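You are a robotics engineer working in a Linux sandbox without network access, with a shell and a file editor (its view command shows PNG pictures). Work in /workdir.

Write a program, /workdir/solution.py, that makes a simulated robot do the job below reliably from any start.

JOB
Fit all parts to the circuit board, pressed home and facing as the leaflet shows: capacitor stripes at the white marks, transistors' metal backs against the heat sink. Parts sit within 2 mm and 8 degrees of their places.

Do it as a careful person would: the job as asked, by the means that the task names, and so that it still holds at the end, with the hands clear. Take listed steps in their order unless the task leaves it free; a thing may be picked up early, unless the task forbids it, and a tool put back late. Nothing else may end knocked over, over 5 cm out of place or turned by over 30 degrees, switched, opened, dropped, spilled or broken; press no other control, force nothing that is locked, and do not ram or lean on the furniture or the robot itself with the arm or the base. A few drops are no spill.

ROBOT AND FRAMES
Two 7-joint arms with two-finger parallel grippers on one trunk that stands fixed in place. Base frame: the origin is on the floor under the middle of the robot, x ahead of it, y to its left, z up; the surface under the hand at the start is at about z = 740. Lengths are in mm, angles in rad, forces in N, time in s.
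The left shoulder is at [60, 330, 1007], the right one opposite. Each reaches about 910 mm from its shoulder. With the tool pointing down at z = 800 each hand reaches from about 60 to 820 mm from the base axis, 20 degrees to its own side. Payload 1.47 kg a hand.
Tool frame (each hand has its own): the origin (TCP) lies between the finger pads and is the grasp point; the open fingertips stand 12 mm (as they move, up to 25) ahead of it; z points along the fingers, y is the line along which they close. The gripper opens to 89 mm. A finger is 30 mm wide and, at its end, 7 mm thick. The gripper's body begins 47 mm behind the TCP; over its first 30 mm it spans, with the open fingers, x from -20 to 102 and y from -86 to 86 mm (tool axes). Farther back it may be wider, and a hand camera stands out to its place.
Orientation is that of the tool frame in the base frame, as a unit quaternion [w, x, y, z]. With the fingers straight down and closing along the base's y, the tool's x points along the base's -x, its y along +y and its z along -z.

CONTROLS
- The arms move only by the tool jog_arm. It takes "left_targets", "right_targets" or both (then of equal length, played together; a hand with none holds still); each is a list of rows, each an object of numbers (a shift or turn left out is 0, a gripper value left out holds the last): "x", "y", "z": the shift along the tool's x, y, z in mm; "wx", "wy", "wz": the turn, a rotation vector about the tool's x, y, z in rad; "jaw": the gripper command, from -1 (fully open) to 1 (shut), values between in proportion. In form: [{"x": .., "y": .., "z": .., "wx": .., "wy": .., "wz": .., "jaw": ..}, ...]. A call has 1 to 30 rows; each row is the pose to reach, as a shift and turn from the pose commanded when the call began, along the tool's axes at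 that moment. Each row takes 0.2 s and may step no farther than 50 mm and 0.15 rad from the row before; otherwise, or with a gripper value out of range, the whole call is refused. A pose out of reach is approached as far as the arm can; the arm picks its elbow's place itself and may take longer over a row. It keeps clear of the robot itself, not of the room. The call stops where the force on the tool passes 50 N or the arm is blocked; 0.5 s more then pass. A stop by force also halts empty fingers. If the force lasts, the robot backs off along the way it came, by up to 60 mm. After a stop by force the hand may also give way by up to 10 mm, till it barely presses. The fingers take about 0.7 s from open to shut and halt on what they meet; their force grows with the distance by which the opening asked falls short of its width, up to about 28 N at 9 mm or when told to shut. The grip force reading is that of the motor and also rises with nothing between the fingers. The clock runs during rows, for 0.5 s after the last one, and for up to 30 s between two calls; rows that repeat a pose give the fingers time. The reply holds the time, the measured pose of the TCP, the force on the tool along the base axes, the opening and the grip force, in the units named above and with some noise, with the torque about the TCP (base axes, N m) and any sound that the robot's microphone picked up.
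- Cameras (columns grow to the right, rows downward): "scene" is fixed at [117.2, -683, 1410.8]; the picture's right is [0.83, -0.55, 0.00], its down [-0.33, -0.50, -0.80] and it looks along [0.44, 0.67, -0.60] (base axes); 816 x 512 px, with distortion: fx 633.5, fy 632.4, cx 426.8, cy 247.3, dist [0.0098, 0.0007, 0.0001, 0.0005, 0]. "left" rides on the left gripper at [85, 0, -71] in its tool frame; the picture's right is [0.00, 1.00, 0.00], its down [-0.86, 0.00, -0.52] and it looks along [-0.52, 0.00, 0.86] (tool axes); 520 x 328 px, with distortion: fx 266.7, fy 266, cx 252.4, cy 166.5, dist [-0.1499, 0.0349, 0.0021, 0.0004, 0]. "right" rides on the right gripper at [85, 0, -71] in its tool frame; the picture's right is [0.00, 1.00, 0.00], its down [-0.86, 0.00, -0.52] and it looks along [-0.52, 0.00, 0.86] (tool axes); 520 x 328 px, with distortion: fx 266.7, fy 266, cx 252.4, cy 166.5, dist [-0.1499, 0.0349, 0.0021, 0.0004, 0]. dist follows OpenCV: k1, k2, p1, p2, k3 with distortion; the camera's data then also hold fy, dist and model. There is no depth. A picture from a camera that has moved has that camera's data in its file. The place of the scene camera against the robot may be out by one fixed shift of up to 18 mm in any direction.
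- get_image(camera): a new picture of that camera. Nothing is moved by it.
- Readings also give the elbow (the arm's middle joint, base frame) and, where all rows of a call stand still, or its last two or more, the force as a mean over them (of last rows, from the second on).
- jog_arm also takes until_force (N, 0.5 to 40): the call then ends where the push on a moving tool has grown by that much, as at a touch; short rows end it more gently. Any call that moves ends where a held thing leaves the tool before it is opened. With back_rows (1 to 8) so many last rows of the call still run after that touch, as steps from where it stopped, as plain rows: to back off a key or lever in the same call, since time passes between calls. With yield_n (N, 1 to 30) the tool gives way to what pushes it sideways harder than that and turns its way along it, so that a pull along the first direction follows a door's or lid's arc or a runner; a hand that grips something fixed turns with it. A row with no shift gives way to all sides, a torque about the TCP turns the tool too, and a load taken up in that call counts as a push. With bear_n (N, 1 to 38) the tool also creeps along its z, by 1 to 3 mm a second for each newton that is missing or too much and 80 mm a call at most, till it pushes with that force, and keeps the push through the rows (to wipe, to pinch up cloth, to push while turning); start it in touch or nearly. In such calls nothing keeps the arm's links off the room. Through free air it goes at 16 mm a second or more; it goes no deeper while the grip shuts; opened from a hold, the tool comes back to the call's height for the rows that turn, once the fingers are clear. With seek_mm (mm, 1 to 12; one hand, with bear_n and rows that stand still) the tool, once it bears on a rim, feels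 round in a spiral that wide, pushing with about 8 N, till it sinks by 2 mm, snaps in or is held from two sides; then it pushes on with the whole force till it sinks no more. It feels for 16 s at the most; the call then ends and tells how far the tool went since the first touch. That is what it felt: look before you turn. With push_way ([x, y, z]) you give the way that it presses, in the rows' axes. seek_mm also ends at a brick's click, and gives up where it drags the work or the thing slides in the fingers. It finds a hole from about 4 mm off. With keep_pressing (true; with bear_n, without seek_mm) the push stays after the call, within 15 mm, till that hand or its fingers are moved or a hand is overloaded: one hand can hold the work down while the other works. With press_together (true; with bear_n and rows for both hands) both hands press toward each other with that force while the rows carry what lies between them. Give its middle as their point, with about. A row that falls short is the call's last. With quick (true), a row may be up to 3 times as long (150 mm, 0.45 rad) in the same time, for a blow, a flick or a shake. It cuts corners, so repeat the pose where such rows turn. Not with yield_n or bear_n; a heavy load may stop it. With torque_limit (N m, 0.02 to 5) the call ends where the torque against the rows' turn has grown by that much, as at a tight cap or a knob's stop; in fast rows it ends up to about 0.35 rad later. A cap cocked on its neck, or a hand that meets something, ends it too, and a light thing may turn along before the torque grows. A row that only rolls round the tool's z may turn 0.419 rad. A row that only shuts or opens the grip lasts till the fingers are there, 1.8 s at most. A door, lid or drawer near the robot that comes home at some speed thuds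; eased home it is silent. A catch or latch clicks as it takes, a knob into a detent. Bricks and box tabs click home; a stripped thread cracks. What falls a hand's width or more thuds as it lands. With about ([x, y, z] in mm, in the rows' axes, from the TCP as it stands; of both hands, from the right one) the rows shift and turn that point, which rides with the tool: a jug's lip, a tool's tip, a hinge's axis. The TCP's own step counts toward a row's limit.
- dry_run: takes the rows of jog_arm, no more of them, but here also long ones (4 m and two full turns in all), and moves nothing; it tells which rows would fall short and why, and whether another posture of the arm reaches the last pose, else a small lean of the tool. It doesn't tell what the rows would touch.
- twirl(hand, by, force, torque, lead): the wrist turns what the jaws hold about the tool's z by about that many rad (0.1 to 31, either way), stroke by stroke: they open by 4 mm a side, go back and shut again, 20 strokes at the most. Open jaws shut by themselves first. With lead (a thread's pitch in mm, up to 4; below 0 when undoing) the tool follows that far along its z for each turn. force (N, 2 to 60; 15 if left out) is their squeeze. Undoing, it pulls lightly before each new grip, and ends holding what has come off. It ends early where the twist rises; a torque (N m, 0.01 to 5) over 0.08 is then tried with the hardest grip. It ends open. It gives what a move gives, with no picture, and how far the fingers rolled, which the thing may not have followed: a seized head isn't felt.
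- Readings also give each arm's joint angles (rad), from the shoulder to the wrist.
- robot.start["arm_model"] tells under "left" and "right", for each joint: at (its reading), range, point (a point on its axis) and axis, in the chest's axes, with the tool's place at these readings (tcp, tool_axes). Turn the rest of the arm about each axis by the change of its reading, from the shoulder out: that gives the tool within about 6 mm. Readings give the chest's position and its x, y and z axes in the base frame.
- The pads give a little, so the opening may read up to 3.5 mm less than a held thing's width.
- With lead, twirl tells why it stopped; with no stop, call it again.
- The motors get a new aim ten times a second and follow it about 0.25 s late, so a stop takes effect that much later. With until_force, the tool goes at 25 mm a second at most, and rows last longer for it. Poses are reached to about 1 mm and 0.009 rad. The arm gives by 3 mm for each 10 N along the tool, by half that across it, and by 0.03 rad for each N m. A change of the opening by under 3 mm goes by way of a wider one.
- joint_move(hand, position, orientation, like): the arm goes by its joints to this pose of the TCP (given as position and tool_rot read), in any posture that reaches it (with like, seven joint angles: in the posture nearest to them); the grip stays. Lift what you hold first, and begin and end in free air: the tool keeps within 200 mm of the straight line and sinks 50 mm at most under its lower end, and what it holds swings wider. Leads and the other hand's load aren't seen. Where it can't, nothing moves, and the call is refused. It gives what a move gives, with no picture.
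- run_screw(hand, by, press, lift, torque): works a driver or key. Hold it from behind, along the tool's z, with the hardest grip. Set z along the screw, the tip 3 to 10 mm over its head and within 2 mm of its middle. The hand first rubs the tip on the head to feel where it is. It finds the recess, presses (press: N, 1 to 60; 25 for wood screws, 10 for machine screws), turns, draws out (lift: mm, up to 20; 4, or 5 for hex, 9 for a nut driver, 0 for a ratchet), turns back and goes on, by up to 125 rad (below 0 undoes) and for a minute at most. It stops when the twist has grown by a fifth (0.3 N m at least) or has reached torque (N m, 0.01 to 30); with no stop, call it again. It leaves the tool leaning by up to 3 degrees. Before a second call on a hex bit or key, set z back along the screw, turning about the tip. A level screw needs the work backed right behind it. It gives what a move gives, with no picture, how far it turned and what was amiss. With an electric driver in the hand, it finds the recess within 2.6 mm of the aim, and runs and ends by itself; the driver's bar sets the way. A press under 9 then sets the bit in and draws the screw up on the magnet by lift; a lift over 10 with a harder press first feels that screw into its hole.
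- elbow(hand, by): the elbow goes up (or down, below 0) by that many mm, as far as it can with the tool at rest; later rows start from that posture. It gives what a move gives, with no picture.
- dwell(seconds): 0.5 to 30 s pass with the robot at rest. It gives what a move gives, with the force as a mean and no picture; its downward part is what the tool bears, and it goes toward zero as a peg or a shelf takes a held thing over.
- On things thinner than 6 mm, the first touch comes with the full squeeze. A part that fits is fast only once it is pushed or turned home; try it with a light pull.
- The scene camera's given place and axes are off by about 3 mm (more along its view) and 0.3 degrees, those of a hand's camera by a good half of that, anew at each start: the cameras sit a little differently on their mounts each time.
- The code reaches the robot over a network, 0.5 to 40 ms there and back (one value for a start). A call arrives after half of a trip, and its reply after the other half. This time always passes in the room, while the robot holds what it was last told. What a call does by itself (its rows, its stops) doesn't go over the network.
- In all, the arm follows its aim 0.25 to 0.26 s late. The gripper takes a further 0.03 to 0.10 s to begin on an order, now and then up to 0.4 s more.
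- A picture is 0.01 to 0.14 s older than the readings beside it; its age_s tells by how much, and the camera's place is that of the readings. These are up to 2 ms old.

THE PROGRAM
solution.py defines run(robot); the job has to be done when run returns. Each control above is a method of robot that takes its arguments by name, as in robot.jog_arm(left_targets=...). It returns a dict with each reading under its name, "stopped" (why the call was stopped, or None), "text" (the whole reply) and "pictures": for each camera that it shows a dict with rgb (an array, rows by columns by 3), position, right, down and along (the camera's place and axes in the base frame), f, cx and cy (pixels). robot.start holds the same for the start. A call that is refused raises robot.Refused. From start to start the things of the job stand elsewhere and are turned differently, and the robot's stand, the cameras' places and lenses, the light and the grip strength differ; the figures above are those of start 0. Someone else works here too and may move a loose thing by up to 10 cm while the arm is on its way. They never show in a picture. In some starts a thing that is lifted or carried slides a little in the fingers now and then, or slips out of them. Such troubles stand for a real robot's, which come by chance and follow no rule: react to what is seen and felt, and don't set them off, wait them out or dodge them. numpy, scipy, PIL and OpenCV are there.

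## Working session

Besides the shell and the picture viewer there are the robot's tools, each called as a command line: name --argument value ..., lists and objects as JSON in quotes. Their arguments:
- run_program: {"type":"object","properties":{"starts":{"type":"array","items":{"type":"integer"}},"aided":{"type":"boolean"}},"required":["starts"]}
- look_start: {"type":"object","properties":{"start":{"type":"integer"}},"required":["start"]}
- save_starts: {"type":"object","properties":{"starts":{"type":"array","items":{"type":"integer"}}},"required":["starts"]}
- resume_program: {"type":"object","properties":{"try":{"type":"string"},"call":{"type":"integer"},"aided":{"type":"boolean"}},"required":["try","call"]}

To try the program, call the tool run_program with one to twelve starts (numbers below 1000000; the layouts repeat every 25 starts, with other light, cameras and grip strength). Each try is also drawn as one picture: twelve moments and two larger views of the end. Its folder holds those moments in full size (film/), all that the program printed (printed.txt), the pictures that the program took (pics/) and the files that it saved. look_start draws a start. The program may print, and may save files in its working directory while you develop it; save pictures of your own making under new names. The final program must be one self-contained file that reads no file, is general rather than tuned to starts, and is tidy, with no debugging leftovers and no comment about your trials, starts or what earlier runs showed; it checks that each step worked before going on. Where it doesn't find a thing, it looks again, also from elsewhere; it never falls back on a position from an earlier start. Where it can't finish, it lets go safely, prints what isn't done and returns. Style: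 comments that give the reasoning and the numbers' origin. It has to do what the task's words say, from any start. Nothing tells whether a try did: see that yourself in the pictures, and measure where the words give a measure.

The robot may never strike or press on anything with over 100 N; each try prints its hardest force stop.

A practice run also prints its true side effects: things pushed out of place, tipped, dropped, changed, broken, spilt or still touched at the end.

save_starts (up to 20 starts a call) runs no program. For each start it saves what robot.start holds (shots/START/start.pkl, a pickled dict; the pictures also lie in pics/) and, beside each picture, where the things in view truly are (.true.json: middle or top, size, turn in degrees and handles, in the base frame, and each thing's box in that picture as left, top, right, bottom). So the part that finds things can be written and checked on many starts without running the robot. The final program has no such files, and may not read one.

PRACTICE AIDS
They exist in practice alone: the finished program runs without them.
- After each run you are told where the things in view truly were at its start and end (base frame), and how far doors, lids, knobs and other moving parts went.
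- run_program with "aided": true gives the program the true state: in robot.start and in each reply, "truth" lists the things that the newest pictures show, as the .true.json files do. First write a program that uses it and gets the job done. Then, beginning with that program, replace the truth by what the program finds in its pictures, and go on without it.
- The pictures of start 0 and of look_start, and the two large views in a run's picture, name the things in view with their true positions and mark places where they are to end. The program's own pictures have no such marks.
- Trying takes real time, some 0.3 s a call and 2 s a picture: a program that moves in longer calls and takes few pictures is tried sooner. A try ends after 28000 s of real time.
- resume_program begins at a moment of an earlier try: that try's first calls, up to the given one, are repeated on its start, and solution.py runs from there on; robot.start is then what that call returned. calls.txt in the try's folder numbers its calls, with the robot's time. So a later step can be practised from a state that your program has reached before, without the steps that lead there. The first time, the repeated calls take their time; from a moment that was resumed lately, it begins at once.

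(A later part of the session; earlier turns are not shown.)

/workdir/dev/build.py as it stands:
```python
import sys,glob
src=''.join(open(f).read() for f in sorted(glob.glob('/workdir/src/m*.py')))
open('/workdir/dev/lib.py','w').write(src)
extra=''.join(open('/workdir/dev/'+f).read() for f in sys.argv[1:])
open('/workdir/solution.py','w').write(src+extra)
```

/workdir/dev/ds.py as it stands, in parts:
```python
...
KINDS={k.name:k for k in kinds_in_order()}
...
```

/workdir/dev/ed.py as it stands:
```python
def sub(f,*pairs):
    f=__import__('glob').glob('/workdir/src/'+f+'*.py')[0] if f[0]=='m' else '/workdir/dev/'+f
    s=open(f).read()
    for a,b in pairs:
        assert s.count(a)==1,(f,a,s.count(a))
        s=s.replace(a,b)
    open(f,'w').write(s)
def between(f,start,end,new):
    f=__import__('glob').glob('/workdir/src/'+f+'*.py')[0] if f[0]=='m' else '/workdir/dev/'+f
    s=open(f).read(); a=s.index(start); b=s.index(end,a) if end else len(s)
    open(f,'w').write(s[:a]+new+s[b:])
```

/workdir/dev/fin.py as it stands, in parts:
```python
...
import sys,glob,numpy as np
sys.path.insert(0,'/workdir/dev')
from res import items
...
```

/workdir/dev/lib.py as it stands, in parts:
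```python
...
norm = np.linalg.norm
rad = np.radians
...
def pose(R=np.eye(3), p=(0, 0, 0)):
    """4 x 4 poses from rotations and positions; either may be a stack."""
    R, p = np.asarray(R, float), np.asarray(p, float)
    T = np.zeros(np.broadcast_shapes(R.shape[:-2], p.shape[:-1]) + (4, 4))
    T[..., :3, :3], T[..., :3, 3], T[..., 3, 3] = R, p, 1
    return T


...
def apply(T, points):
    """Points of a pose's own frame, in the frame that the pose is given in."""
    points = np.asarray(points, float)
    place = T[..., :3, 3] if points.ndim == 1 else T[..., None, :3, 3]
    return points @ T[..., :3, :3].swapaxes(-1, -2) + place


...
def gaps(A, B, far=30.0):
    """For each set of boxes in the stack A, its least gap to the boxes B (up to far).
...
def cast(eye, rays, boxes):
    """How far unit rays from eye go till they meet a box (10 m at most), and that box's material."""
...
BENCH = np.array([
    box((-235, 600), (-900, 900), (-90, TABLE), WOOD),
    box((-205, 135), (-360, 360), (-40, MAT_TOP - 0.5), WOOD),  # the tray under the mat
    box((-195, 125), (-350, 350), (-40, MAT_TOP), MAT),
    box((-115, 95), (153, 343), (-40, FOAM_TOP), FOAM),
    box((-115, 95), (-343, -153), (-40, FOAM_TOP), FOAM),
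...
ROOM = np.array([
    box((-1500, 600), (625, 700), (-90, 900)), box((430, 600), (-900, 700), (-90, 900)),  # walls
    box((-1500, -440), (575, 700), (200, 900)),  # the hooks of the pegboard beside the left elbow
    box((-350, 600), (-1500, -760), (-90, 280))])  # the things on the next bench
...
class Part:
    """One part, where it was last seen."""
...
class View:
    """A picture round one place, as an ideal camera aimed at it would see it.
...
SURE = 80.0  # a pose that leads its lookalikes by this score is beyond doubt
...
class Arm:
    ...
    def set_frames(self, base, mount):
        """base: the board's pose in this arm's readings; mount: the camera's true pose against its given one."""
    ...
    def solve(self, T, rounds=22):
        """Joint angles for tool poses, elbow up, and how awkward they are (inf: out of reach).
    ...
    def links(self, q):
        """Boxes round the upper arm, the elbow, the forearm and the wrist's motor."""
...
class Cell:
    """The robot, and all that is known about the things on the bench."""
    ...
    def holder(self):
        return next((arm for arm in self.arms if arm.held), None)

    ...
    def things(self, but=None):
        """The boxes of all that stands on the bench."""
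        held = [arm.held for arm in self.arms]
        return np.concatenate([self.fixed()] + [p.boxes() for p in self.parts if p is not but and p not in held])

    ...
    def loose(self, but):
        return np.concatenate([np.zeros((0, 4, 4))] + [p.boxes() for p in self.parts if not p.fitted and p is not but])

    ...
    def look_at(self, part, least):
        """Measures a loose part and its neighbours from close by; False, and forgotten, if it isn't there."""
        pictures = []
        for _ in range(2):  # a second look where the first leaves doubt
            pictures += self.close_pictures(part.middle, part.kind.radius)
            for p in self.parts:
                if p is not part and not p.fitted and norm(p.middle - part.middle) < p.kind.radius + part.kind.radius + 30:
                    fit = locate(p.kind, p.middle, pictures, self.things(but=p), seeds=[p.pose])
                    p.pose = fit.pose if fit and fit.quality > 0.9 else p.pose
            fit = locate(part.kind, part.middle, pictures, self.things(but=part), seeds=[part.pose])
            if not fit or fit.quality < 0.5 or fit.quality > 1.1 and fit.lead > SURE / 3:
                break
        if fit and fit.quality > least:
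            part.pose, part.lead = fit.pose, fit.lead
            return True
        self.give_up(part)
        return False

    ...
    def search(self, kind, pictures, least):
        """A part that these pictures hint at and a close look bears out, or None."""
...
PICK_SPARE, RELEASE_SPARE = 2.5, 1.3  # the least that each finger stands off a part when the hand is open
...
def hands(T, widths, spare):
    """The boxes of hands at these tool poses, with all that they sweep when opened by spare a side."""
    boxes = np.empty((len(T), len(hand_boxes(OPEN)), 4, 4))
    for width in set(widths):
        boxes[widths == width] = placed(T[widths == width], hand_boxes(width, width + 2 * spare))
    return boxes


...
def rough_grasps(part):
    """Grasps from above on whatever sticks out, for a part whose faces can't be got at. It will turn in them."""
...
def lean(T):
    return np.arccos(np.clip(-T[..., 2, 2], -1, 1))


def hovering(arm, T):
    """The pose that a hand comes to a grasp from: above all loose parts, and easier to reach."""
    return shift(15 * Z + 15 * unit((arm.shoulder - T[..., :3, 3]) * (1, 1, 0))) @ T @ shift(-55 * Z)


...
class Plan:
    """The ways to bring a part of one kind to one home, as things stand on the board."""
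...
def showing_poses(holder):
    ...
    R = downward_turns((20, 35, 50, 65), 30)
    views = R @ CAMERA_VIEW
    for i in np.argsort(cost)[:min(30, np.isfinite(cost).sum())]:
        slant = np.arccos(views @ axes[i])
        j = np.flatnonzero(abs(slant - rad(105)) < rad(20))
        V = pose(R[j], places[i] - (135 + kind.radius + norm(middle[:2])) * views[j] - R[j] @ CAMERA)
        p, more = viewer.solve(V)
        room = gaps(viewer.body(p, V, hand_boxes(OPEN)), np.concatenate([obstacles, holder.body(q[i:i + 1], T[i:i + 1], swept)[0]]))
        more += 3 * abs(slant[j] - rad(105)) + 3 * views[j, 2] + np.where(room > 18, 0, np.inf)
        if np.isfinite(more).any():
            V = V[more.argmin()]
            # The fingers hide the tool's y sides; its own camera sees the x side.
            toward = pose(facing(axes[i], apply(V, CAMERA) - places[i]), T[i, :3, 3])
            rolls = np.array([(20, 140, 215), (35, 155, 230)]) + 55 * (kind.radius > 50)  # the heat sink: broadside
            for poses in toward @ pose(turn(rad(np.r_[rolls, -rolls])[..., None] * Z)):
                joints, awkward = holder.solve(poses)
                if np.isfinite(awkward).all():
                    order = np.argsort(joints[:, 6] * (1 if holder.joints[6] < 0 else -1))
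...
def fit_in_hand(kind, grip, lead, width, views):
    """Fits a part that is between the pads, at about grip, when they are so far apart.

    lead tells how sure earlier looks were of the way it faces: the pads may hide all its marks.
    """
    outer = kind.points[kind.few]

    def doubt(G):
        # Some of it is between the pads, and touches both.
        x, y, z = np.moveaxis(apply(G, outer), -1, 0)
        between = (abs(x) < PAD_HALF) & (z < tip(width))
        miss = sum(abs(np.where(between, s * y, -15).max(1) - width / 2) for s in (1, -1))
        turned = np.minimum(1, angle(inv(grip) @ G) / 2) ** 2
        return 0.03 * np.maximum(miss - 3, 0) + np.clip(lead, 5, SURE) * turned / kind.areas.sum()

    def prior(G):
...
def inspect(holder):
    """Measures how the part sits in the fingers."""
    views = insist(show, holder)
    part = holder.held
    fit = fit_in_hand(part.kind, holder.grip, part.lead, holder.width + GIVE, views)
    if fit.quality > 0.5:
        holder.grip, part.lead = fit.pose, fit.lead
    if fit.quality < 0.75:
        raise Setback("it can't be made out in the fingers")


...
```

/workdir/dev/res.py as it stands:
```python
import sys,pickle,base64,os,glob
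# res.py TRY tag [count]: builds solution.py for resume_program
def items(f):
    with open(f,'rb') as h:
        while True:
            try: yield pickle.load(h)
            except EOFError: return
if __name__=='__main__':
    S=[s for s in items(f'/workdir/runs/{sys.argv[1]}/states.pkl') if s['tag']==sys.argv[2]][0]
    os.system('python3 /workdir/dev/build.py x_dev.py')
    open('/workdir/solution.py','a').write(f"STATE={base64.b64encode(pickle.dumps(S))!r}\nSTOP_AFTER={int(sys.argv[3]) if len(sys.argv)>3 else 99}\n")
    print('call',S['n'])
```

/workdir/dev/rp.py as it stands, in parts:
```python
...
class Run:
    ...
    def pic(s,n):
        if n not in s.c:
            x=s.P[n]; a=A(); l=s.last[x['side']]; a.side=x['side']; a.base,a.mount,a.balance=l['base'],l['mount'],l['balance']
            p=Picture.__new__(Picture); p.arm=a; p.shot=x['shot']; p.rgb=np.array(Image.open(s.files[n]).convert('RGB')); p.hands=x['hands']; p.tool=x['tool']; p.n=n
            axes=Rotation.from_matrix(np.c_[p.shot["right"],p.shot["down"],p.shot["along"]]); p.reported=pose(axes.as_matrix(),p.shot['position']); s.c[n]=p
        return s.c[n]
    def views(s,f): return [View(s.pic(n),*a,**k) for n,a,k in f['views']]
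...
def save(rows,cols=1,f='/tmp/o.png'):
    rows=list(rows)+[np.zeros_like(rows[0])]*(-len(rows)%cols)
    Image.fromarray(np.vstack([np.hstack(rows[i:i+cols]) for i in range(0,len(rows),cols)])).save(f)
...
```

View /tmp/o.png

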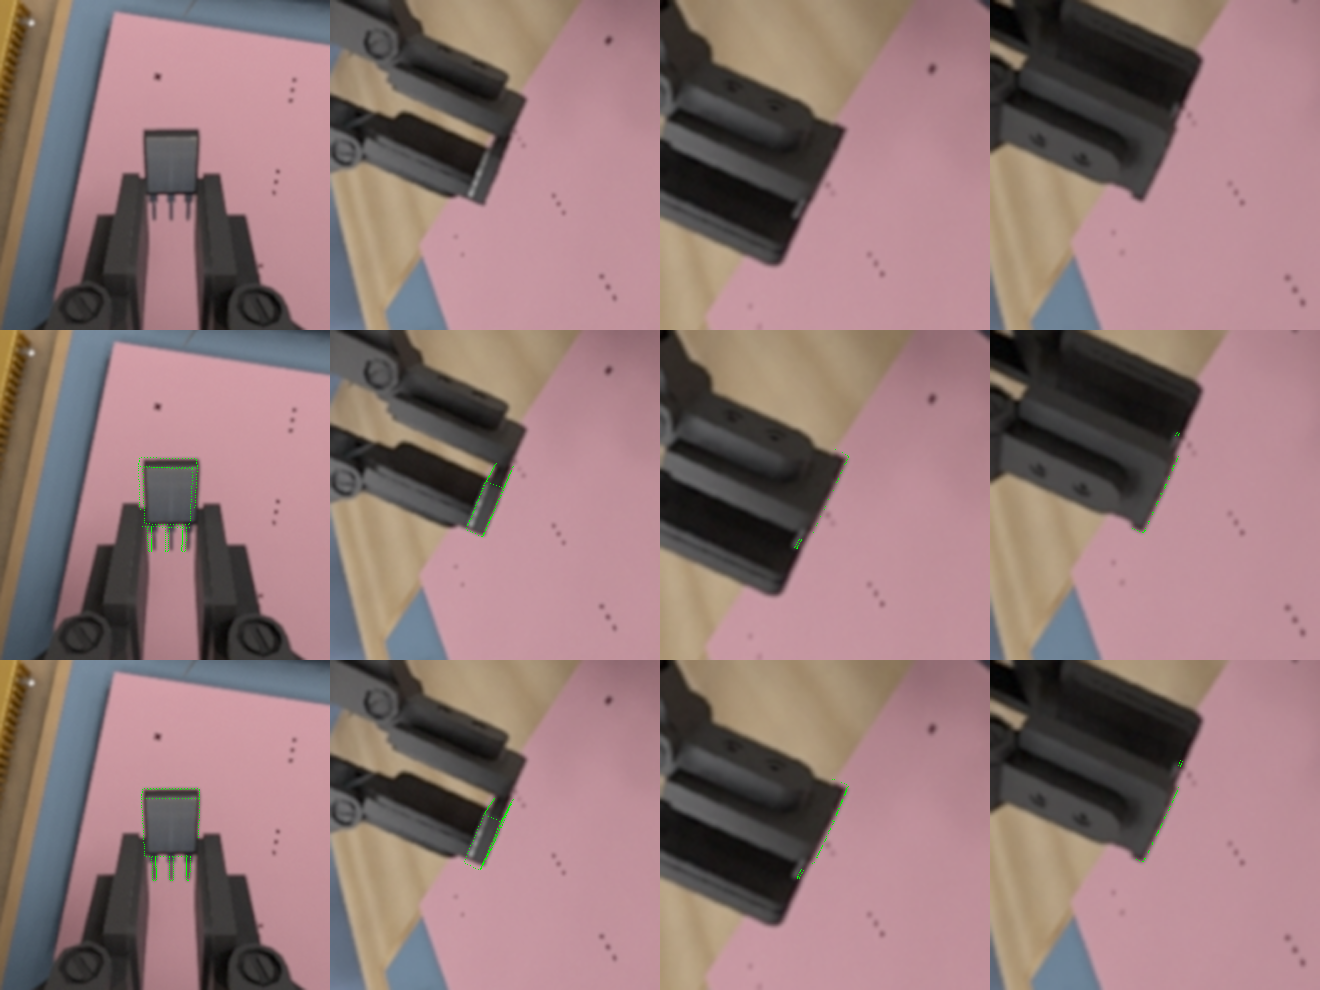

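```bash
cd /workdir; cat > /tmp/th.py <<'E'
import re,glob,numpy as np,collections
R=collections.defaultdict(list); H=collections.defaultdict(list)
for f in sorted(glob.glob('/workdir/runs/01[678]_start*/log.txt')):
    L=open(f).read().split('\n'); last=None; prev=None
    for i,l in enumerate(L):
        m=re.search(r'= locate (.*?) q(\S+) .*lead(\d+) .*ERR\[(.*?)\] yaw(\S+) tilt(\S+)\((\d+)',l)
        if m: last=(m[1],float(m[2]),int(m[3]),abs(float(m[5])),abs(float(m[6])),int(m[7]),f.split('/')[3],l.split()[0])
        if ' pick_up ' in l and last: R[last[0]].append(last); kind=last[0]; prev=last[2]
        m=re.search(r'fit_in_hand q(\S+) .*lead(\d+) d\[.*?\] (\S+)deg',l)
        if m:
            e=re.search(r'inspect ERR.*yaw(\S+) tilt(\S+)\((\d+)',L[i+1])
            if float(m[3])>100 or e and abs(float(e[1]))>60: H[kind].append((f.split('/')[3],l.split()[0],'q',m[1],'prev',prev,'lead',m[2],'turn',m[3],e and e.groups()))
            prev=int(m[2])
for k,v in R.items():
    print(k,len(v),'leads',np.percentile([x[2] for x in v],[0,5,25,50]).round(),'WRONG:',[x[1:] for x in v if x[3]>50 or x[4]>40])
    for h in H[k]: print('     ',h)
E
python3 /tmp/th.py
```

```text
transistor 87 leads [ 33. 126. 158. 180.] WRONG: [(0.89, 52, 130.0, 11.0, 90, '016_start1', '534'), (1.28, 328, 179.0, 1.0, 90, '017_start1', '794')]
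      ('016_start17', '254', 'q', '1.01', 'prev', 139, 'lead', '3', 'turn', '180.0', ('179', '-1', '50'))
      ('016_start17', '330', 'q', '0.84', 'prev', 173, 'lead', '2', 'turn', '180.0', ('-177', '5', '39'))
      ('017_start1', '427', 'q', '0.79', 'prev', 13, 'lead', '9', 'turn', '179.9', ('177', '3', '58'))
      ('017_start1', '455', 'q', '0.87', 'prev', 9, 'lead', '2', 'turn', '180.0', ('0', '-0', '55'))
      ('017_start1', '530', 'q', '2.05', 'prev', 334, 'lead', '82', 'turn', '179.9', ('-179', '-1', '113'))
      ('017_start1', '586', 'q', '1.27', 'prev', 44, 'lead', '6', 'turn', '175.7', ('1', '101', '43'))
heat sink 25 leads [131. 163. 256. 410.] WRONG: []
capacitor 105 leads [ 38.  87. 167. 215.] WRONG: []
relay 59 leads [ 18.  64.  80. 102.] WRONG: [(1.53, 144, 95.0, 0.0, 90, '016_start22', '1736'), (1.37, 238, 93.0, 1.0, 90, '017_start2', '911'), (1.52, 64, 65.0, 1.0, 90, '017_start3', '1918'), (1.95, 356, 168.0, 0.0, 90, '017_start3', '2165'), (1.15, 18, 178.0, 85.0, 90, '017_start3', '2556'), (1.67, 177, 104.0, 1.0, 90, '017_start5', '1659'), (1.75, 241, 104.0, 1.0, 90, '017_start7', '1024'), (0.71, 81, 80.0, 30.0, 91, '017_start7', '2471')]
      ('016_start22', '1536', 'q', '0.84', 'prev', 144, 'lead', '41', 'turn', '175.4', ('-173', '3', '46'))
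      ('016_start22', '1571', 'q', '1.21', 'prev', 41, 'lead', '17', 'turn', '179.7', ('0', '-0', '52'))
choke 52 leads [ 37.  44. 330. 452.] WRONG: [(1.2, 45, 67.0, 45.0, 93, '017_start11', '3844'), (1.4, 190, 51.0, 1.0, 86, '017_start6', '1182'), (0.81, 37, 60.0, 6.0, 86, '017_start6', '2203'), (0.96, 143, 72.0, 20.0, 86, '017_start6', '2249'), (0.99, 40, 72.0, 26.0, 90, '017_start9', '2780'), (1.06, 156, 83.0, 28.0, 90, '017_start9', '3016'), (0.99, 42, 72.0, 16.0, 90, '017_start9', '3103'), (0.94, 140, 69.0, 10.0, 90, '017_start9', '3367')]
terminal 31 leads [ 89. 126. 220. 274.] WRONG: []
yellow fuse 21 leads [579. 618. 699. 749.] WRONG: []
orange fuse 21 leads [437. 439. 631. 696.] WRONG: []
logic card 35 leads [ 53. 429. 511. 735.] WRONG: []
      ('016_start1', '1958', 'q', '1.07', 'prev', 433, 'lead', '221', 'turn', '179.8', ('180', '69', '55'))
      ('016_start14', '2116', 'q', '1.09', 'prev', 443, 'lead', '263', 'turn', '174.0', ('176', '86', '43'))
      ('016_start17', '1596', 'q', '0.96', 'prev', 462, 'lead', '198', 'turn', '179.7', ('179', '96', '42'))
      ('016_start17', '1850', 'q', '0.76', 'prev', 346, 'lead', '68', 'turn', '175.8', ('176', '61', '57'))
```

```bash
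cd /workdir; grep -E "= locate transistor.*\((8|9)[0-9]\)" runs/01[678]_start*/log.txt | cut -c6-220 | sed 's/log.txt//; s/  */ /g'; head -c 1500 truth.txt; grep -c "transistor" truth.txt
```

```text
016_start1/: 286 = locate transistor q0.54 c1.68[1.7 1.4 1.7] o0.19 lead64 d[ 6.7 4. -7.7] 64.4deg ERR[147.6 28.3 -1. ] yaw82 tilt29(90)
016_start1/: 496 = locate transistor q-0.34 c-0.20[ 0.6 -1.5 -0.8] o0.26 lead66 d[ -6.3 -12. -18. ] 105.9deg ERR[-2.6 -1.2 2.7] yaw9 tilt-16(90)
016_start1/: 512 = locate transistor q0.68 c0.41[ 0.6 0.6 -0.1] o0.33 lead-248 d[-3.8 3.8 -8.3] 87.2deg ERR[-97. 37.7 -10.2] yaw149 tilt-49(90)
016_start1/: 526 = locate transistor q0.41 c0.24[ 0.5 -0.6 0.8] o0.53 lead111 d[-0.1 0.1 -0.2] 178.4deg ERR[ 0.7 -0.2 1.1] yaw-1 tilt-0(90)
016_start1/: 534 = locate transistor q0.89 c0.66[0.2 0.6 1. ] o0.31 lead52 d[-11.6 13.7 -10.8] 157.6deg ERR[-105.7 44.4 -5.1] yaw-130 tilt-11(90)
016_start1/: 580 = locate transistor q-0.57 c-0.34[-0.9 -0.1 -0.3] o0.22 lead25 d[ -7.4 -14.1 5.2] 112.0deg ERR[-106.2 -270.8 -15.8] yaw-6 tilt-16(90)
016_start14/: 491 = locate transistor q1.35 c1.49[1.4 1.3 1.7] o0.47 lead364 d[-12.8 -13.5 -23.6] 89.5deg ERR[-1. 1. -0.1] yaw0 tilt-1(90)
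016_start14/: 547 = locate transistor q1.27 c1.47[1.4 1.2 1.7] o0.45 lead366 d[1. 0.1 0.3] 3.5deg ERR[-0. 0.6 0.6] yaw-1 tilt-1(90)
016_start8/: 314 = locate transistor q1.79 c1.79[1.9 1.5 1.7] o0.63 lead449 d[-15.3 -12.8 -19.5] 89.7deg ERR[0.5 0.4 0.7] yaw-0 tilt-0(90)
017_start1/: 499 = locate transistor q1.29 c0.70[0.5 0.9 0.7] o0.45 lead334 d[ 10.9 -14.7 -21.1] 89.1deg ERR[-0.3 -0.6 1.1] yaw1 tilt-1(90)
017_start1/: 609 = locate transistor q1.67 c1.55[1.6 1.5 1.4] o0.59 lead419 d[ 21.3 -0. -34.8] 89.6deg ERR[ 0.1 -0.1 -0. ] yaw-0 tilt1(90)
017_start1/: 624 = locate transistor q1.68 c1.62[1.7 1.2 1.7] o0.59 lead396 d[0.2 0.2 1.1] 10.0deg ERR[ 0.3 -0. 0.8] yaw0 tilt-2(90)
017_start1/: 794 = locate transistor q1.28 c1.34[1. 0.9 1.8] o0.45 lead328 d[-0.2 0.1 0.3] 3.4deg ERR[ 0.4 -0.6 0.4] yaw-179 tilt1(90)
017_start11/: 237 = locate transistor q1.54 c0.64[0.3 1.1 0.5] o0.54 lead303 d[ 0.2 -0.2 0.2] 1.7deg ERR[ 0.9 -0.3 1. ] yaw1 tilt0(90)
017_start11/: 378 = locate transistor q1.68 c1.40[1.4 1.1 1.6] o0.59 lead417 d[ 0. -0.2 -0.2] 2.1deg ERR[ 0.8 -0.1 0.6] yaw-1 tilt-1(90)
017_start3/: 178 = locate transistor q1.55 c0.83[1.1 0.5 0.9] o0.54 lead386 d[-0.4 0. -1. ] 2.5deg ERR[-1.1 -0. 0.6] yaw-1 tilt-0(90)
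017_start3/: 237 = locate transistor q1.56 c0.97[1.2 1. 0.7] o0.55 lead274 d[ 0.1 -0. -0.9] 3.5deg ERR[-0.5 -0.8 0.7] yaw1 tilt3(90)
017_start3/: 290 = locate transistor q1.62 c1.61[1.5 1.4 1.7] o0.57 lead350 d[ 0.2 0. -0. ] 2.6deg ERR[-0.6 -0.6 0.8] yaw-1 tilt1(90)
017_start3/: 328 = locate transistor q1.63 c1.67[1.8 1.3 1.7] o0.57 lead371 d[ 0.2 0.2 -0.2] 1.2deg ERR[-1. 0.3 1. ] yaw1 tilt0(90)
017_start3/: 385 = locate transistor q1.71 c1.52[1.8 0.9 1.7] o0.60 lead352 d[ 0.3 -0.1 -0.6] 9.0deg ERR[-0.3 -0.5 0.7] yaw1 tilt-0(90)
017_start5/: 154 = locate transistor q1.81 c1.40[1.7 1.2 1.2] o0.63 lead346 d[ 0.1 -0.3 -0.7] 1.1deg ERR[-0.5 -0.3 0.5] yaw-1 tilt1(90)
--- start 0 16
capacitor          [605, -289, 776] [25, 25, 38] 0 0 [757, 795] 
capacitor          [701, -229, 753] [25, 25, 38] 135 90 [737, 768] 
capacitor          [714, -327, 759] [25, 25, 38] 110 180 [740, 778] 
choke coil         [402, -311, 759] [26, 16, 35] 99 93 [750, 767] 
circuit board fixt [545, -39, 766] [250, 160, 29] -90 0 [751, 780] 
heat sink          [682, 232, 761] [150, 20, 46] 74 104 [740, 781] 
logic card         [474, 146, 772] [36, 7, 33] -90 0 [756, 789] 
orange blade fuse  [409, -41, 755] [29, 9, 30] -73 87 [749, 760] 
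power transistor   [540, 142, 771] [16, 5, 33] -90 0 [755, 788] 
power transistor   [540, 190, 771] [16, 5, 33] 90 0 [755, 788] 
power transistor   [540, 238, 771] [16, 5, 33] -90 0 [755, 788] 
power transistor   [540, 286, 771] [16, 5, 33] -90 0 [755, 788] 
relay              [429, -176, 768] [28, 28, 34] -145 0 [751, 785] 
screw terminal     [363, 113, 758] [26, 14, 25] 5 90 [751, 765] 
screw terminal     [441, 12, 758] [26, 14, 25] -134 90 [751, 765] 
yellow blade fuse  [663, -302, 755] [29, 9, 30] 125 87 [749, 760] 
--- start 1 15
capacitor          [705, -339, 776] [25, 25, 38] 0 0 [757, 795] 
capacitor          [705, -279, 776] [25, 25, 38] -90 0 [757, 795] 
capacitor          [748, -496, 752] [25, 25, 38] 179 90 [738, 767] 
choke coil         [522, -338, 766] [26, 16, 35] 108 61 [748, 783] 
heat sink          [813, 139, 750] [150, 20, 46] -90 90 [740, 760] 
logic card         [574, 96, 772] [36, 7, 33] -90 0 [756, 789] 
orange b100
```

```bash
cd /workdir/dev; export OMP_NUM_THREADS=1 OPENBLAS_NUM_THREADS=1; cat > /tmp/t1.py <<'E'
import sys; sys.path.insert(0,'/workdir/dev')
from rp import *
rows=[]
for name,ts in (('017_start1',(499,609,794)),('017_start11',(237,378)),('017_start3',(178,237,290,385)),('017_start5',(154,)),('016_start14',(491,)),('016_start8',(314,))):
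    r=Run(name)
    for t in ts:
        f=[f for f in r.fits if abs(f['t']-t)<1.5 and f['kind']=='transistor'][-1]; k=KINDS[f['kind']]
        ims=[]
        for n,a,kw in f['views'][:3]:
            v=View(r.pic(n),apply(f['pose'],k.middle),20,a[2]); ims.append(cv2.resize(np.uint8(np.clip(v.rgb*1.3,0,255)),(170,170),interpolation=cv2.INTER_CUBIC))
        row=np.hstack(ims).copy(); cv2.putText(row,f"{name[4:]} {t} fit: {'METAL' if f['pose'][2,0]>0 else 'front'} up",(2,12),0,0.45,(255,255,255),1); rows.append(row)
save(rows,2)
E
python3 /tmp/t1.py
```

```text
(no output)
```

View /tmp/o.png

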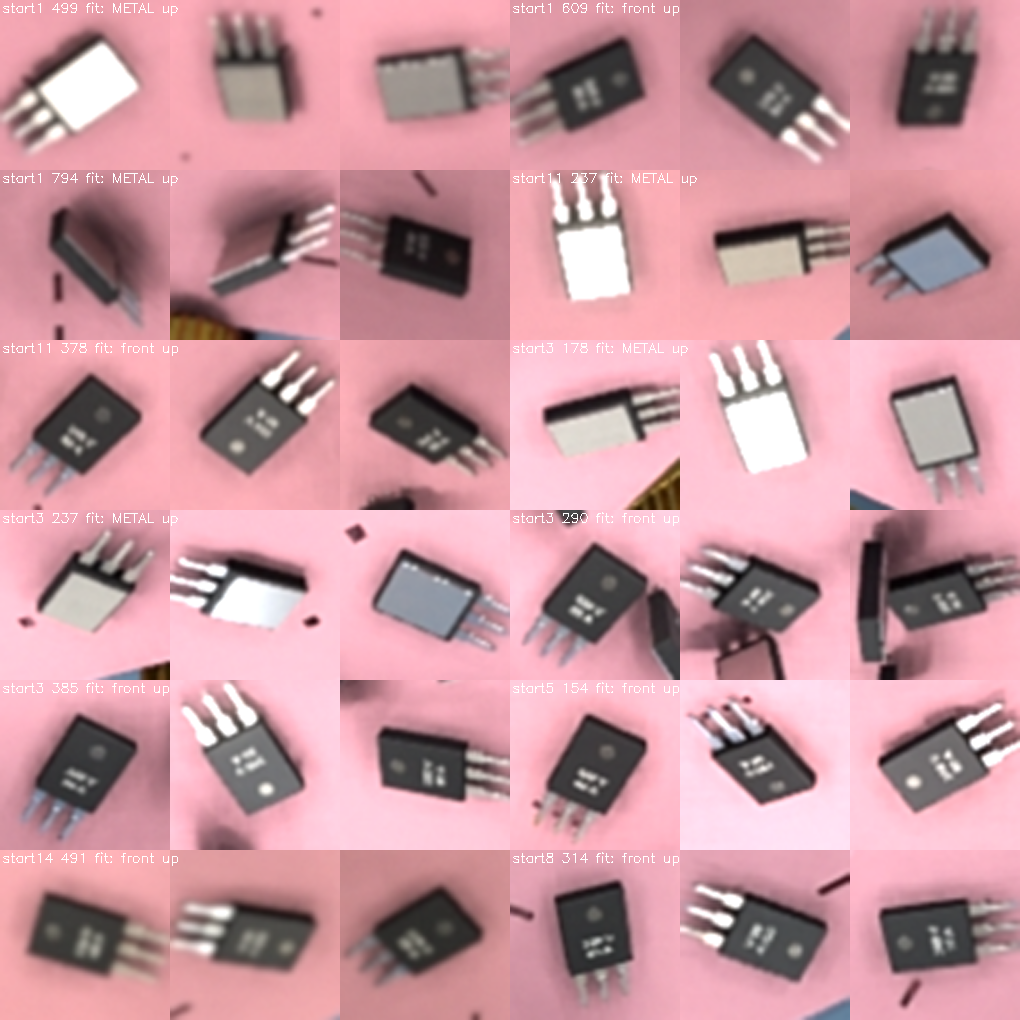

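```bash
cd /workdir; export OMP_NUM_THREADS=1 OPENBLAS_NUM_THREADS=1; cat > /tmp/e1.py <<'E'
import sys; sys.path.insert(0,'/workdir/dev')
from ed import *
sub('m8',('''        return 0.03 * np.maximum(miss - 3, 0) + np.clip(lead, 5, SURE) * turned / kind.areas.sum()
''','''        # It can't have turned over between them. Here it is half hidden, and metal mirrors the dark hand.
        flipped = G[:, 1, :3] @ grip[1, :3] < -0.3
        return 0.03 * np.maximum(miss - 3, 0) + (np.clip(lead, 5, SURE) * turned + 3 * lead * flipped) / kind.areas.sum()
'''),('''    lead tells how sure earlier looks were of the way it faces: the pads may hide all its marks.
''','''    lead tells how sure the look on the bench was of the way it faces.
'''),('''    if fit.quality > 0.5:
        holder.grip, part.lead = fit.pose, fit.lead
    if fit.quality < 0.75:
''','''    if fit.quality > 0.5 and fit.score > 0:  # a pose that is all but hidden has little against it, but nothing for it
        holder.grip = fit.pose
    if fit.quality < 0.75 or fit.score <= 0:
'''),('''        more += 3 * abs(slant[j] - rad(105)) + 3 * views[j, 2] + np.where(room > 18, 0, np.inf)
''','''        plain = np.isin(cast(places[i], views[j], cell.things())[1], (FOAM, MAT))  # thin pins need a plain background
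        more += 3 * abs(slant[j] - rad(105)) + 3 * views[j, 2] - plain + np.where(room > 18, 0, np.inf)
'''))
sub('m6',('fit.lead > SURE / 3','fit.lead > SURE / 2'),("part.pose, part.lead = fit.pose, fit.lead","part.pose, part.lead = fit.pose, min(fit.lead, 5 * SURE)"))
E
python3 /tmp/e1.py; python3 dev/build.py; cat dev/t_plan.py | head -50; cat dev/t_mock.py; grep -n "heat sink" runs/017_start1/log.txt | cut -c1-200 | head -20; grep find_leaflet runs/017_start*/log.txt
```

```text
from ds import *
import multiprocessing as mp
gt=pickle.load(open('gt.pkl','rb'))
class R: pass
def mkcell(d,st):
    r=R(); r.start=pickle.load(open(glob.glob('/workdir/shots/*/start.pkl')[0],'rb')); cell=Cell(r)
    for a in cell.arms: a.set_frames(d['arms'][a.side].base,np.eye(4))
    cell.bench=np.r_[BENCH,ROOM]; cell.leaflet=placed(d['leaflet'],LEAFLET); return cell
def desc(g):
    a=g.pose[:3,2]; return f"w{g.width:.0f} a{(a*10).round().astype(int)}".replace('  ',' ')
def one(f):
    d=load(f); st=f.split('start')[1].split('/')[0]; cell=mkcell(d,st); out=f'{st}: '; t0=time.time()
    cell.parts=[Part(KINDS[NAMES[t['name']]],gt[f,n]) for n,(t,ps) in enumerate(d['close']) if ps]
    for kind in KINDS.values():
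        for home in kind.homes:
            ps=[p for p in cell.parts if p.kind is kind and p.home is None]
            if ps:
                part=ps[0]; plan=Plan(cell,kind,home)
                out+=f'{kind.name[:4]} '
                try: arm,g=plan.best_pick(part)
                except Setback: out+='NOPICK'
                else:
                    held=grasp_list([g]); out+=f'{held.cost[0]:.0f}{arm.side[0]}'+('' if any(abs(g.width-h[1])<.01 and abs(h[0]@g.pose[:3,1])>.9999 for h in kind.holds) else '*'); cell.parts.remove(part)
                    for step in range(4):
                        if np.isfinite(plan.fitting_costs(arm,with_costs(held,0)).min()): break
                        h=plan.handover(arm,held)
                        if h is None: out+='>NONE'; break
                        arm=arm.other; held=np.array([h[0]],GRASP).view(np.recarray); out+='>'+arm.side[0]
                    cell.parts.append(part)
                out+=', '
            else: part=Part(kind,home); cell.parts.append(part)
            part.pose=part.home=home
    return out+' %.0fs'%(time.time()-t0)
if __name__=='__main__':
    for k in KINDS.values(): t0=time.time(); print(k.name,len(square_grasps(k)),round(time.time()-t0,1),end='; ')
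    print()
    if len(sys.argv)>1:
        import cProfile,pstats; cProfile.run('print(one(FILES[0]))','/tmp/prof'); pstats.Stats('/tmp/prof').sort_stats('cumtime').print_stats(16); sys.exit()
    with mp.Pool(2) as P:
        for o in P.imap(one,FILES,1): print(o)
# whole job against a kinematic mock: counts the setbacks of the planning and motion logic
from ds import *
import lib, multiprocessing as mp, traceback, collections
gt=pickle.load(open('gt.pkl','rb'))
class Robot:
    class Refused(Exception): pass
    def __init__(s): s.start=pickle.load(open(glob.glob('/workdir/shots/*/start.pkl')[0],'rb')); s.r={k:v for k,v in s.start.items() if k not in('pictures',)}; s.r['text']=''; s.r['stopped']=None; s.r['left_force']=s.r['right_force']=[0,0,0]; s.t=0; s.n=0; s.close={}
    def put(s,side,T,q):
        *xyz,w=Rotation.from_matrix(T[:3,:3]).as_quat(); s.r=dict(s.r,text=''); s.r[side+'_position']=T[:3,3]; s.r[side+'_tool_rot']=[w,*xyz]; s.r[side+'_joint angles']=list(q); s.n+=1
    def joint_move(s,hand,position,orientation,like):
        w,*xyz=orientation; s.t+=1.1+abs(np.array(like)-s.r[hand+'_joint angles']).max(); s.put(hand,pose(Rotation.from_quat([*xyz,w]).as_matrix(),position),like); return s.r
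    def jog_arm(s,left_targets=None,right_targets=None,**k):
        a=s.cell.left if left_targets else s.cell.right; rows=left_targets or right_targets; row=rows[-1]; s.t+=0.6+0.2*len(rows)
        T=a.tool@pose(turn([row.get(c,0) for c in('wx','wy','wz')]),[row.get(c,0) for c in 'xyz']); snap=False
        if k.get('until_force')==3 and a.held and s.goal is not None: T=s.goal@inv(a.grip); snap=True
        q=a.solve(T[None])[0][0]; q[6]=a.joints[6]+(q[6]-a.joints[6]+np.pi)%(2*np.pi)-np.pi
        s.put(a.side,a.base@T,q); s.r['text']='snap'*snap
        if 'jaw' in row: s.r[a.side+'_gripper_width']=max((1-row['jaw'])*OPEN/2,s.close.get(a,0) if row['jaw']==1 else 0)
        return s.r
def one(arg):
    f,mode=arg; d=load(f); st=f.split('start')[1].split('/')[0]; r=Robot(); r.goal=None; cell=r.cell=Cell(r); out=[]; t0=time.time(); lib.RANDOM=np.random.default_rng(int(st)+SEED)
    for a in cell.arms: a.set_frames(d['arms'][a.side].base,np.eye(4))
    cell.bench=np.r_[BENCH,ROOM]; cell.leaflet=placed(d['leaflet'],LEAFLET); cell.unexplored=LOOSE_LAYER; K={k.name:k for k in cell.kinds}
    cell.parts=[Part(K[NAMES[t['name']]],gt[f,n]) for n,(t,ps) in enumerate(d['close']) if ps and 'transistor' not in t['name']]
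    cell.parts+=[Part(K['transistor'],pose(turn(np.pi*(y==229)*Z),(-5,y,-7.6))) for y in (181,229,277,325)]
    if mode=='flat':
        for p in cell.parts:
            if p.kind.name in('transistor','logic card'):
                R=turn(lib.RANDOM.uniform(0,7)*Z)@turn(lib.RANDOM.choice([-1,1])*np.pi/2*Y); P=pose(R,p.middle-R@p.kind.middle); P[2,3]+=FOAM_TOP-apply(P,p.kind.corners)[:,2].min()+lib.RANDOM.normal(0,.4); p.pose=P
    for a in cell.arms: a.draw_elbow_in()
    now=['']
    def look_at(self,part,least):
        n=len(self.close_pictures(part.middle,part.kind.radius))
        if n<3: out.append(f'{now[0]} only {n} views')
        return True
    Cell.take_stock=lambda *a:None
    Cell.look_at=look_at; Cell.search=lambda *a:None; Arm.photograph=lambda s:None; lib.View=lambda *a,**k:None; lib.still_there=lambda *a:True; lib.locate=lambda *a,**k:None
    class F: quality=2; lead=500
    def fih(kind,grip,*a): x=F(); x.pose=jiggle(kind,grip[None],0.5,0.015)[0]; return x
    lib.fit_in_hand=fih
    def cf(cell,part,home): cell.close_pictures(part.middle,part.kind.radius); part.pose=home
    if not hasattr(lib,'_co'): lib._co,lib._ph,lib._fp=lib.close_on,lib.press_home,lib.fit_part
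    def co(arm,T,w): r.close[arm]=w-GIVE; lib._co(arm,T,w)
    def ph(arm,goal):
        r.goal=goal
        try: return lib._ph(arm,goal)
        finally: r.goal=None
    def fp(*a):
        try: return lib._fp(*a)
        except Setback as e: out.append(f"{now[0]} {'>'.join(x.name for x in traceback.extract_tb(e.__traceback__)[2:] if x.name not in('co','ph'))}: {e}"); raise
    lib.close_on,lib.press_home,lib.fit_part,lib.check_fitted=co,ph,fp,cf
    try:
        for kind in cell.kinds:
            for home in kind.homes:
                now[0]=kind.name[:5]
                if mode=='flat' and kind.name not in('transistor','logic card') or not any(p.kind is kind and not p.fitted for p in cell.parts):
                    cell.parts=[p for p in cell.parts if p.kind is not kind or p.fitted]; p=Part(kind,home); p.home=home; cell.parts.append(p); continue
                why=fill(cell,kind,home)
                if why: out.append('FAILED '+kind.name+' '+why)
    except Exception: out.append(traceback.format_exc()[-700:])
    return f'{st}: sim {r.t:.0f} calls {r.n} cpu {time.time()-t0:.0f} | '+' | '.join(out)
SEED=int(sys.argv[2]) if len(sys.argv)>2 else 0
if __name__=='__main__':
    with mp.Pool(2) as P:
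        for o in P.imap(one,[(f,sys.argv[1]) for f in FILES if len(sys.argv)<4 or f.split('start')[1].split('/')[0] in sys.argv[3:]],1): print(o[:900],flush=True)
4:    98    found heat sink [172. 227. -20.] q1.5 ERR[-0.3 -0.5  0.5] yaw-0 tilt1(90)
195:   857  fill ######## heat sink1 cpu 199 real 1637 call 464
196:   857    look_at heat sink [172. 227. -20.] z[ 1.   -0.   -0.02]
197:   870     = locate heat sink q1.45 c2.66[2.6 2.8 2.5] o0.51 lead346 d[0.4 0.4 0.3] 1.5deg ERR[ 0.1 -0.2  0.7] yaw-0 tilt-1(90)
200:   870    look_at heat sink [172. 228. -19.] z[ 1.   -0.    0.01]
201:   879     = locate heat sink q1.29 c2.65[2.6 2.8 2.5] o0.45 lead222 d[ 0.3 -0.4  0. ] 0.8deg ERR[ 0.4 -0.5  0.7] yaw-0 tilt-1(90)
204:   879    look_at heat sink [172. 227. -19.] z[ 1.   -0.    0.02]
205:   888     = locate heat sink q1.39 c2.71[2.8 2.8 2.6] o0.49 lead446 d[ 0.1 -0.  -0.1] 1.0deg ERR[ 0.5 -0.6  0.7] yaw-0 tilt-0(90)
208:   888    look_at heat sink [172. 227. -19.] z[ 1.   -0.    0.01]
209:   898     = locate heat sink q1.35 c2.63[2.5 2.8 2.5] o0.47 lead174 d[ 0.2  0.2 -0.2] 1.0deg ERR[ 0.6 -0.3  0.4] yaw-0 tilt-1(90)
212:   909    search heat sink 4 pictures 0.9
213:   909     found heat sink [172. 228. -19.] q1.4 ERR[ 0.4 -0.4  0.6] yaw-0 tilt-2(90)
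214:   909     look_at heat sink [172. 228. -19.] z[ 1.   -0.    0.03]
215:   921      = locate heat sink q1.43 c2.67[2.6 2.8 2.6] o0.50 lead356 d[-0.1  0.   0.1] 0.8deg ERR[ 0.3 -0.3  0.8] yaw-0 tilt-1(90)
218:   921    look_at heat sink [172. 228. -19.] z[ 1.   -0.    0.02]
219:   932     = locate heat sink q1.28 c2.64[2.5 2.8 2.6] o0.45 lead144 d[ 0.1  0.1 -0.2] 0.4deg ERR[ 0.3 -0.2  0.6] yaw-0 tilt-1(90)
222:   932    look_at heat sink [172. 228. -19.] z[ 1.   -0.    0.02]
223:   943     = locate heat sink q1.37 c2.61[2.6 2.5 2.7] o0.48 lead224 d[ 0.1 -0.2  0. ] 0.2deg ERR[ 0.4 -0.4  0.6] yaw-0 tilt-1(90)
226:   943    look_at heat sink [172. 228. -19.] z[ 1.   -0.    0.02]
227:   952     = locate heat sink q1.43 c2.65[2.6 2.8 2.5] o0.50 lead288 d[-0.1 -0.   0. ] 0.2deg ERR[ 0.3 -0.4  0.6] yaw-0 tilt-1(90)
runs/017_start0/log.txt:   102   = find_leaflet [180. -76. -30.] 5.02
runs/017_start1/log.txt:    98   = find_leaflet [231. -74. -30.] 4.13
runs/017_start10/log.txt:    83   = find_leaflet [225.  81. -30.] 4.01
runs/017_start11/log.txt:    80   = find_leaflet [207.  86. -30.] 4.49
runs/017_start12/log.txt:    96   = find_leaflet [ 220. -100.  -30.] 4.78
runs/017_start2/log.txt:    81   = find_leaflet [223.  77. -30.] 4.28
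runs/017_start3/log.txt:    87   = find_leaflet [218.  48. -30.] 3.79
runs/017_start4/log.txt:    83   = find_leaflet [221. -14. -30.] 3.87
runs/017_start5/log.txt:    81   = find_leaflet [220. -52. -30.] 3.97
runs/017_start6/log.txt:    80   = find_leaflet [222.  49. -30.] 3.81
runs/017_start7/log.txt:    80   = find_leaflet [209. -62. -30.] 3.53
runs/017_start9/log.txt:    78   = find_leaflet [218.  93. -30.] 4.06
```

```bash
cd /workdir/dev; export OMP_NUM_THREADS=1 OPENBLAS_NUM_THREADS=1; cat > st.py <<'E'
# cell from a stored state
import sys; sys.path.insert(0,'/workdir/dev')
from lib import *
import lib
from res import items
class R_: pass
def cell_at(run,tag=None):
    SS=list(items(f'/workdir/runs/{run}/states.pkl')); S=[s for s in SS if tag is None or s['tag']==tag][0]
    r=R_(); r.start={**S['readings'],**S['start']}; cell=Cell(r); K={k.name:k for k in cell.kinds}
    cell.bench=np.r_[BENCH,ROOM]; cell.leaflet=S['leaflet']; cell.unexplored=S['unexplored']
    for a in cell.arms: b,m,a.balance,a.parked=S['arms'][a.side]; a.set_frames(b,m)
    for name,T,home in S['parts']:
        p=Part(K[name],T); cell.parts.append(p)
        if home is not None: p.home=[h for h in K[name].homes if np.allclose(h,home)][0]
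    return cell,K
E
cat > /tmp/t1.py <<'E'
import sys; sys.path.insert(0,'/workdir/dev')
from st import *
np.set_printoptions(suppress=True,precision=2,linewidth=200)
cell,K=cell_at('017_start1','heat sink1'); k=K['heat sink']; part=[p for p in cell.parts if p.kind is k][0]
plan=Plan(cell,k,k.homes[0]); arm=cell.left; print(part.pose,arm.shoulder)
for name,g in (('square',plan.grasps),('rough',rough_grasps(part))):
    T=part.pose@g.pose; ok=lean(T)<rad(62); g,T=g[ok],T[ok]
    H=hands(T,g.width,PICK_SPARE); gb=gaps(H,cell.bench,9); gl=gaps(H,cell.leaflet,9); gp=gaps(H,cell.loose(part),9); q,c=arm.solve(T); c2=arm.solve(hovering(arm,T))[1]; gk=gaps(arm.links(q),plan.hard,20)
    print(name,len(g),'bench',(gb>1.2).sum(),'leaf',(gl>1.2).sum(),'loose',(gp>-4).sum(),'reach',np.isfinite(c).sum(),np.isfinite(c2).sum(),'links',(gk>=15).sum())
    free=(gb>1.2)&(gl>1.2); print(' free',free.sum(),'free&reach',(free&np.isfinite(c)).sum(),(free&np.isfinite(c+c2)).sum())
    w=norm(apply(T,(0,0,-250))-arm.shoulder,axis=1)
    for i in np.flatnonzero(free)[np.argsort(w[free])][:8]: print('  ',round(w[i]),T[i,:3,2],T[i,:3,1],T[i,:3,3].round(),c[i],c2[i],q[i],gb[i].round(1),gl[i].round(1),g.cost[i].round(1))
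    for i in np.flatnonzero(np.isfinite(c))[np.argsort(-np.minimum(gb,gl)[np.isfinite(c)])][:6]: print('  R',round(w[i]),T[i,:3,2],T[i,:3,1],T[i,:3,3].round(),c[i].round(1),c2[i].round(1),gb[i].round(1),gl[i].round(1))
print(cell.leaflet[:,:3,3],cell.leaflet[0,:3,1])
E
python3 /tmp/t1.py; ls ../shots/1/pics ../shots/1
```

```text
[[ -0.02   0.     1.   152.89]
 [  0.     1.    -0.   227.54]
 [ -1.     0.    -0.02 -19.22]
 [  0.     0.     0.     1.  ]] [-584.34  419.74  238.35]
square 148 bench 110 leaf 148 loose 148 reach 0 0 links 132
 free 110 free&reach 0 0
   761 [-0.02 -0.5  -0.87] [-1.    0.    0.02] [172. 286.   9.] inf inf [0.01 0.2  0.   1.3  0.   1.   0.  ] 9.0 9.0 2.6
   761 [-0.02 -0.5  -0.87] [ 1.   -0.   -0.02] [172. 286.   9.] inf inf [0.01 0.2  0.   1.3  0.   1.   0.  ] 9.0 9.0 2.6
   761 [-0.02 -0.5  -0.87] [-1.    0.    0.02] [172. 283.   5.] inf inf [0.02 0.2  0.   1.3  0.   1.   0.  ] 5.8 9.0 2.0
   761 [-0.02 -0.5  -0.87] [ 1.   -0.   -0.02] [172. 283.   5.] inf inf [0.02 0.2  0.   1.3  0.   1.   0.  ] 5.8 9.0 2.0
   765 [-0.01 -0.71 -0.71] [-1.    0.    0.02] [172. 304.   6.] inf inf [-0.08  0.2   0.    1.3   0.    1.    0.  ] 7.4 9.0 3.2
   765 [-0.01 -0.71 -0.71] [ 1.   -0.   -0.02] [172. 306.   8.] inf inf [-0.08  0.2   0.    1.3   0.    1.    0.  ] 1.9 9.0 3.2
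   765 [-0.01 -0.71 -0.71] [-1.    0.    0.02] [172. 306.   8.] inf inf [-0.08  0.2   0.    1.3   0.    1.    0.  ] 9.0 9.0 3.2
   765 [-0.01 -0.71 -0.71] [ 1.   -0.   -0.02] [173. 307.   9.] inf inf [-0.08  0.2   0.    1.3   0.    1.    0.  ] 3.3 9.0 3.2
rough 234 bench 176 leaf 234 loose 234 reach 10 32 links 234
 free 176 free&reach 0 0
   726 [ 0.15 -0.15 -0.98] [0.99 0.01 0.15] [169. 268.   8.] inf 0.21860879044170745 [0.16 1.4  0.02 0.4  0.11 1.17 1.7 ] 5.4 9.0 7.7
   726 [ 0.15 -0.15 -0.98] [-0.99 -0.01 -0.15] [169. 268.   8.] inf 0.21976927429728532 [ 0.16  1.4   0.02  0.4   0.11  1.17 -1.45] 5.4 9.0 7.7
   729 [ 0.15 -0.15 -0.98] [-0.99 -0.01 -0.15] [169. 248.   5.] inf 0.34072788316126534 [ 0.19  1.34  0.03  0.52  0.1   1.11 -1.42] 2.1 9.0 6.7
   729 [ 0.15 -0.15 -0.98] [0.99 0.01 0.15] [169. 248.   5.] inf 0.33946833142274635 [0.19 1.34 0.03 0.52 0.1  1.11 1.72] 2.1 9.0 6.7
   732 [ 0.15 -0.15 -0.98] [-0.99 -0.01 -0.15] [168. 231.   7.] inf 0.48085780417075663 [ 0.21  1.36  0.03  0.47  0.09  1.13 -1.4 ] 4.6 9.0 4.6
   732 [ 0.15 -0.15 -0.98] [0.99 0.01 0.15] [168. 231.   7.] inf 0.4794558352048328 [0.21 1.36 0.03 0.47 0.09 1.13 1.75] 4.6 9.0 4.6
   748 [ 0.15  0.15 -0.98] [ 0.99 -0.02  0.15] [169. 240.  10.] inf inf [ 0.29  1.6  -0.05  0.05 -0.13  1.43  1.87] 7.1 9.0 7.3
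   748 [ 0.15  0.15 -0.98] [-0.99  0.02 -0.15] [169. 240.  10.] inf inf [ 0.29  1.6  -0.05  0.05 -0.13  1.43 -1.28] 7.1 9.0 7.3
  R 689 [ 0.26 -0.27 -0.93] [0.96 0.03 0.26] [166. 272.   7.] 0.0 0.0 0.4 9.0
  R 689 [ 0.26 -0.27 -0.93] [-0.96 -0.03 -0.26] [166. 272.   7.] 0.0 0.0 0.4 9.0
  R 673 [ 0.37 -0.   -0.93] [-0.93  0.   -0.37] [164. 263.  -1.] 0.0 0.0 -4.3 9.0
  R 673 [ 0.37 -0.   -0.93] [ 0.93 -0.    0.37] [164. 263.  -1.] 0.0 0.0 -4.3 9.0
  R 678 [ 0.37 -0.   -0.93] [ 0.93 -0.    0.37] [164. 244.  -1.] 0.0 0.0 -4.3 9.0
  R 678 [ 0.37 -0.   -0.93] [-0.93  0.   -0.37] [164. 244.  -1.] 0.0 0.0 -4.3 9.0
[[310.94 -78.34 102.98]
 [326.25 -79.21 -29.  ]] [0.06 1.   0.  ]
../shots/1:
pics
start.pkl

../shots/1/pics:
000_left.json
000_left.png
000_left.true.json
000_right.json
000_right.png
000_right.true.json
000_scene.json
000_scene.png
000_scene.true.json
```

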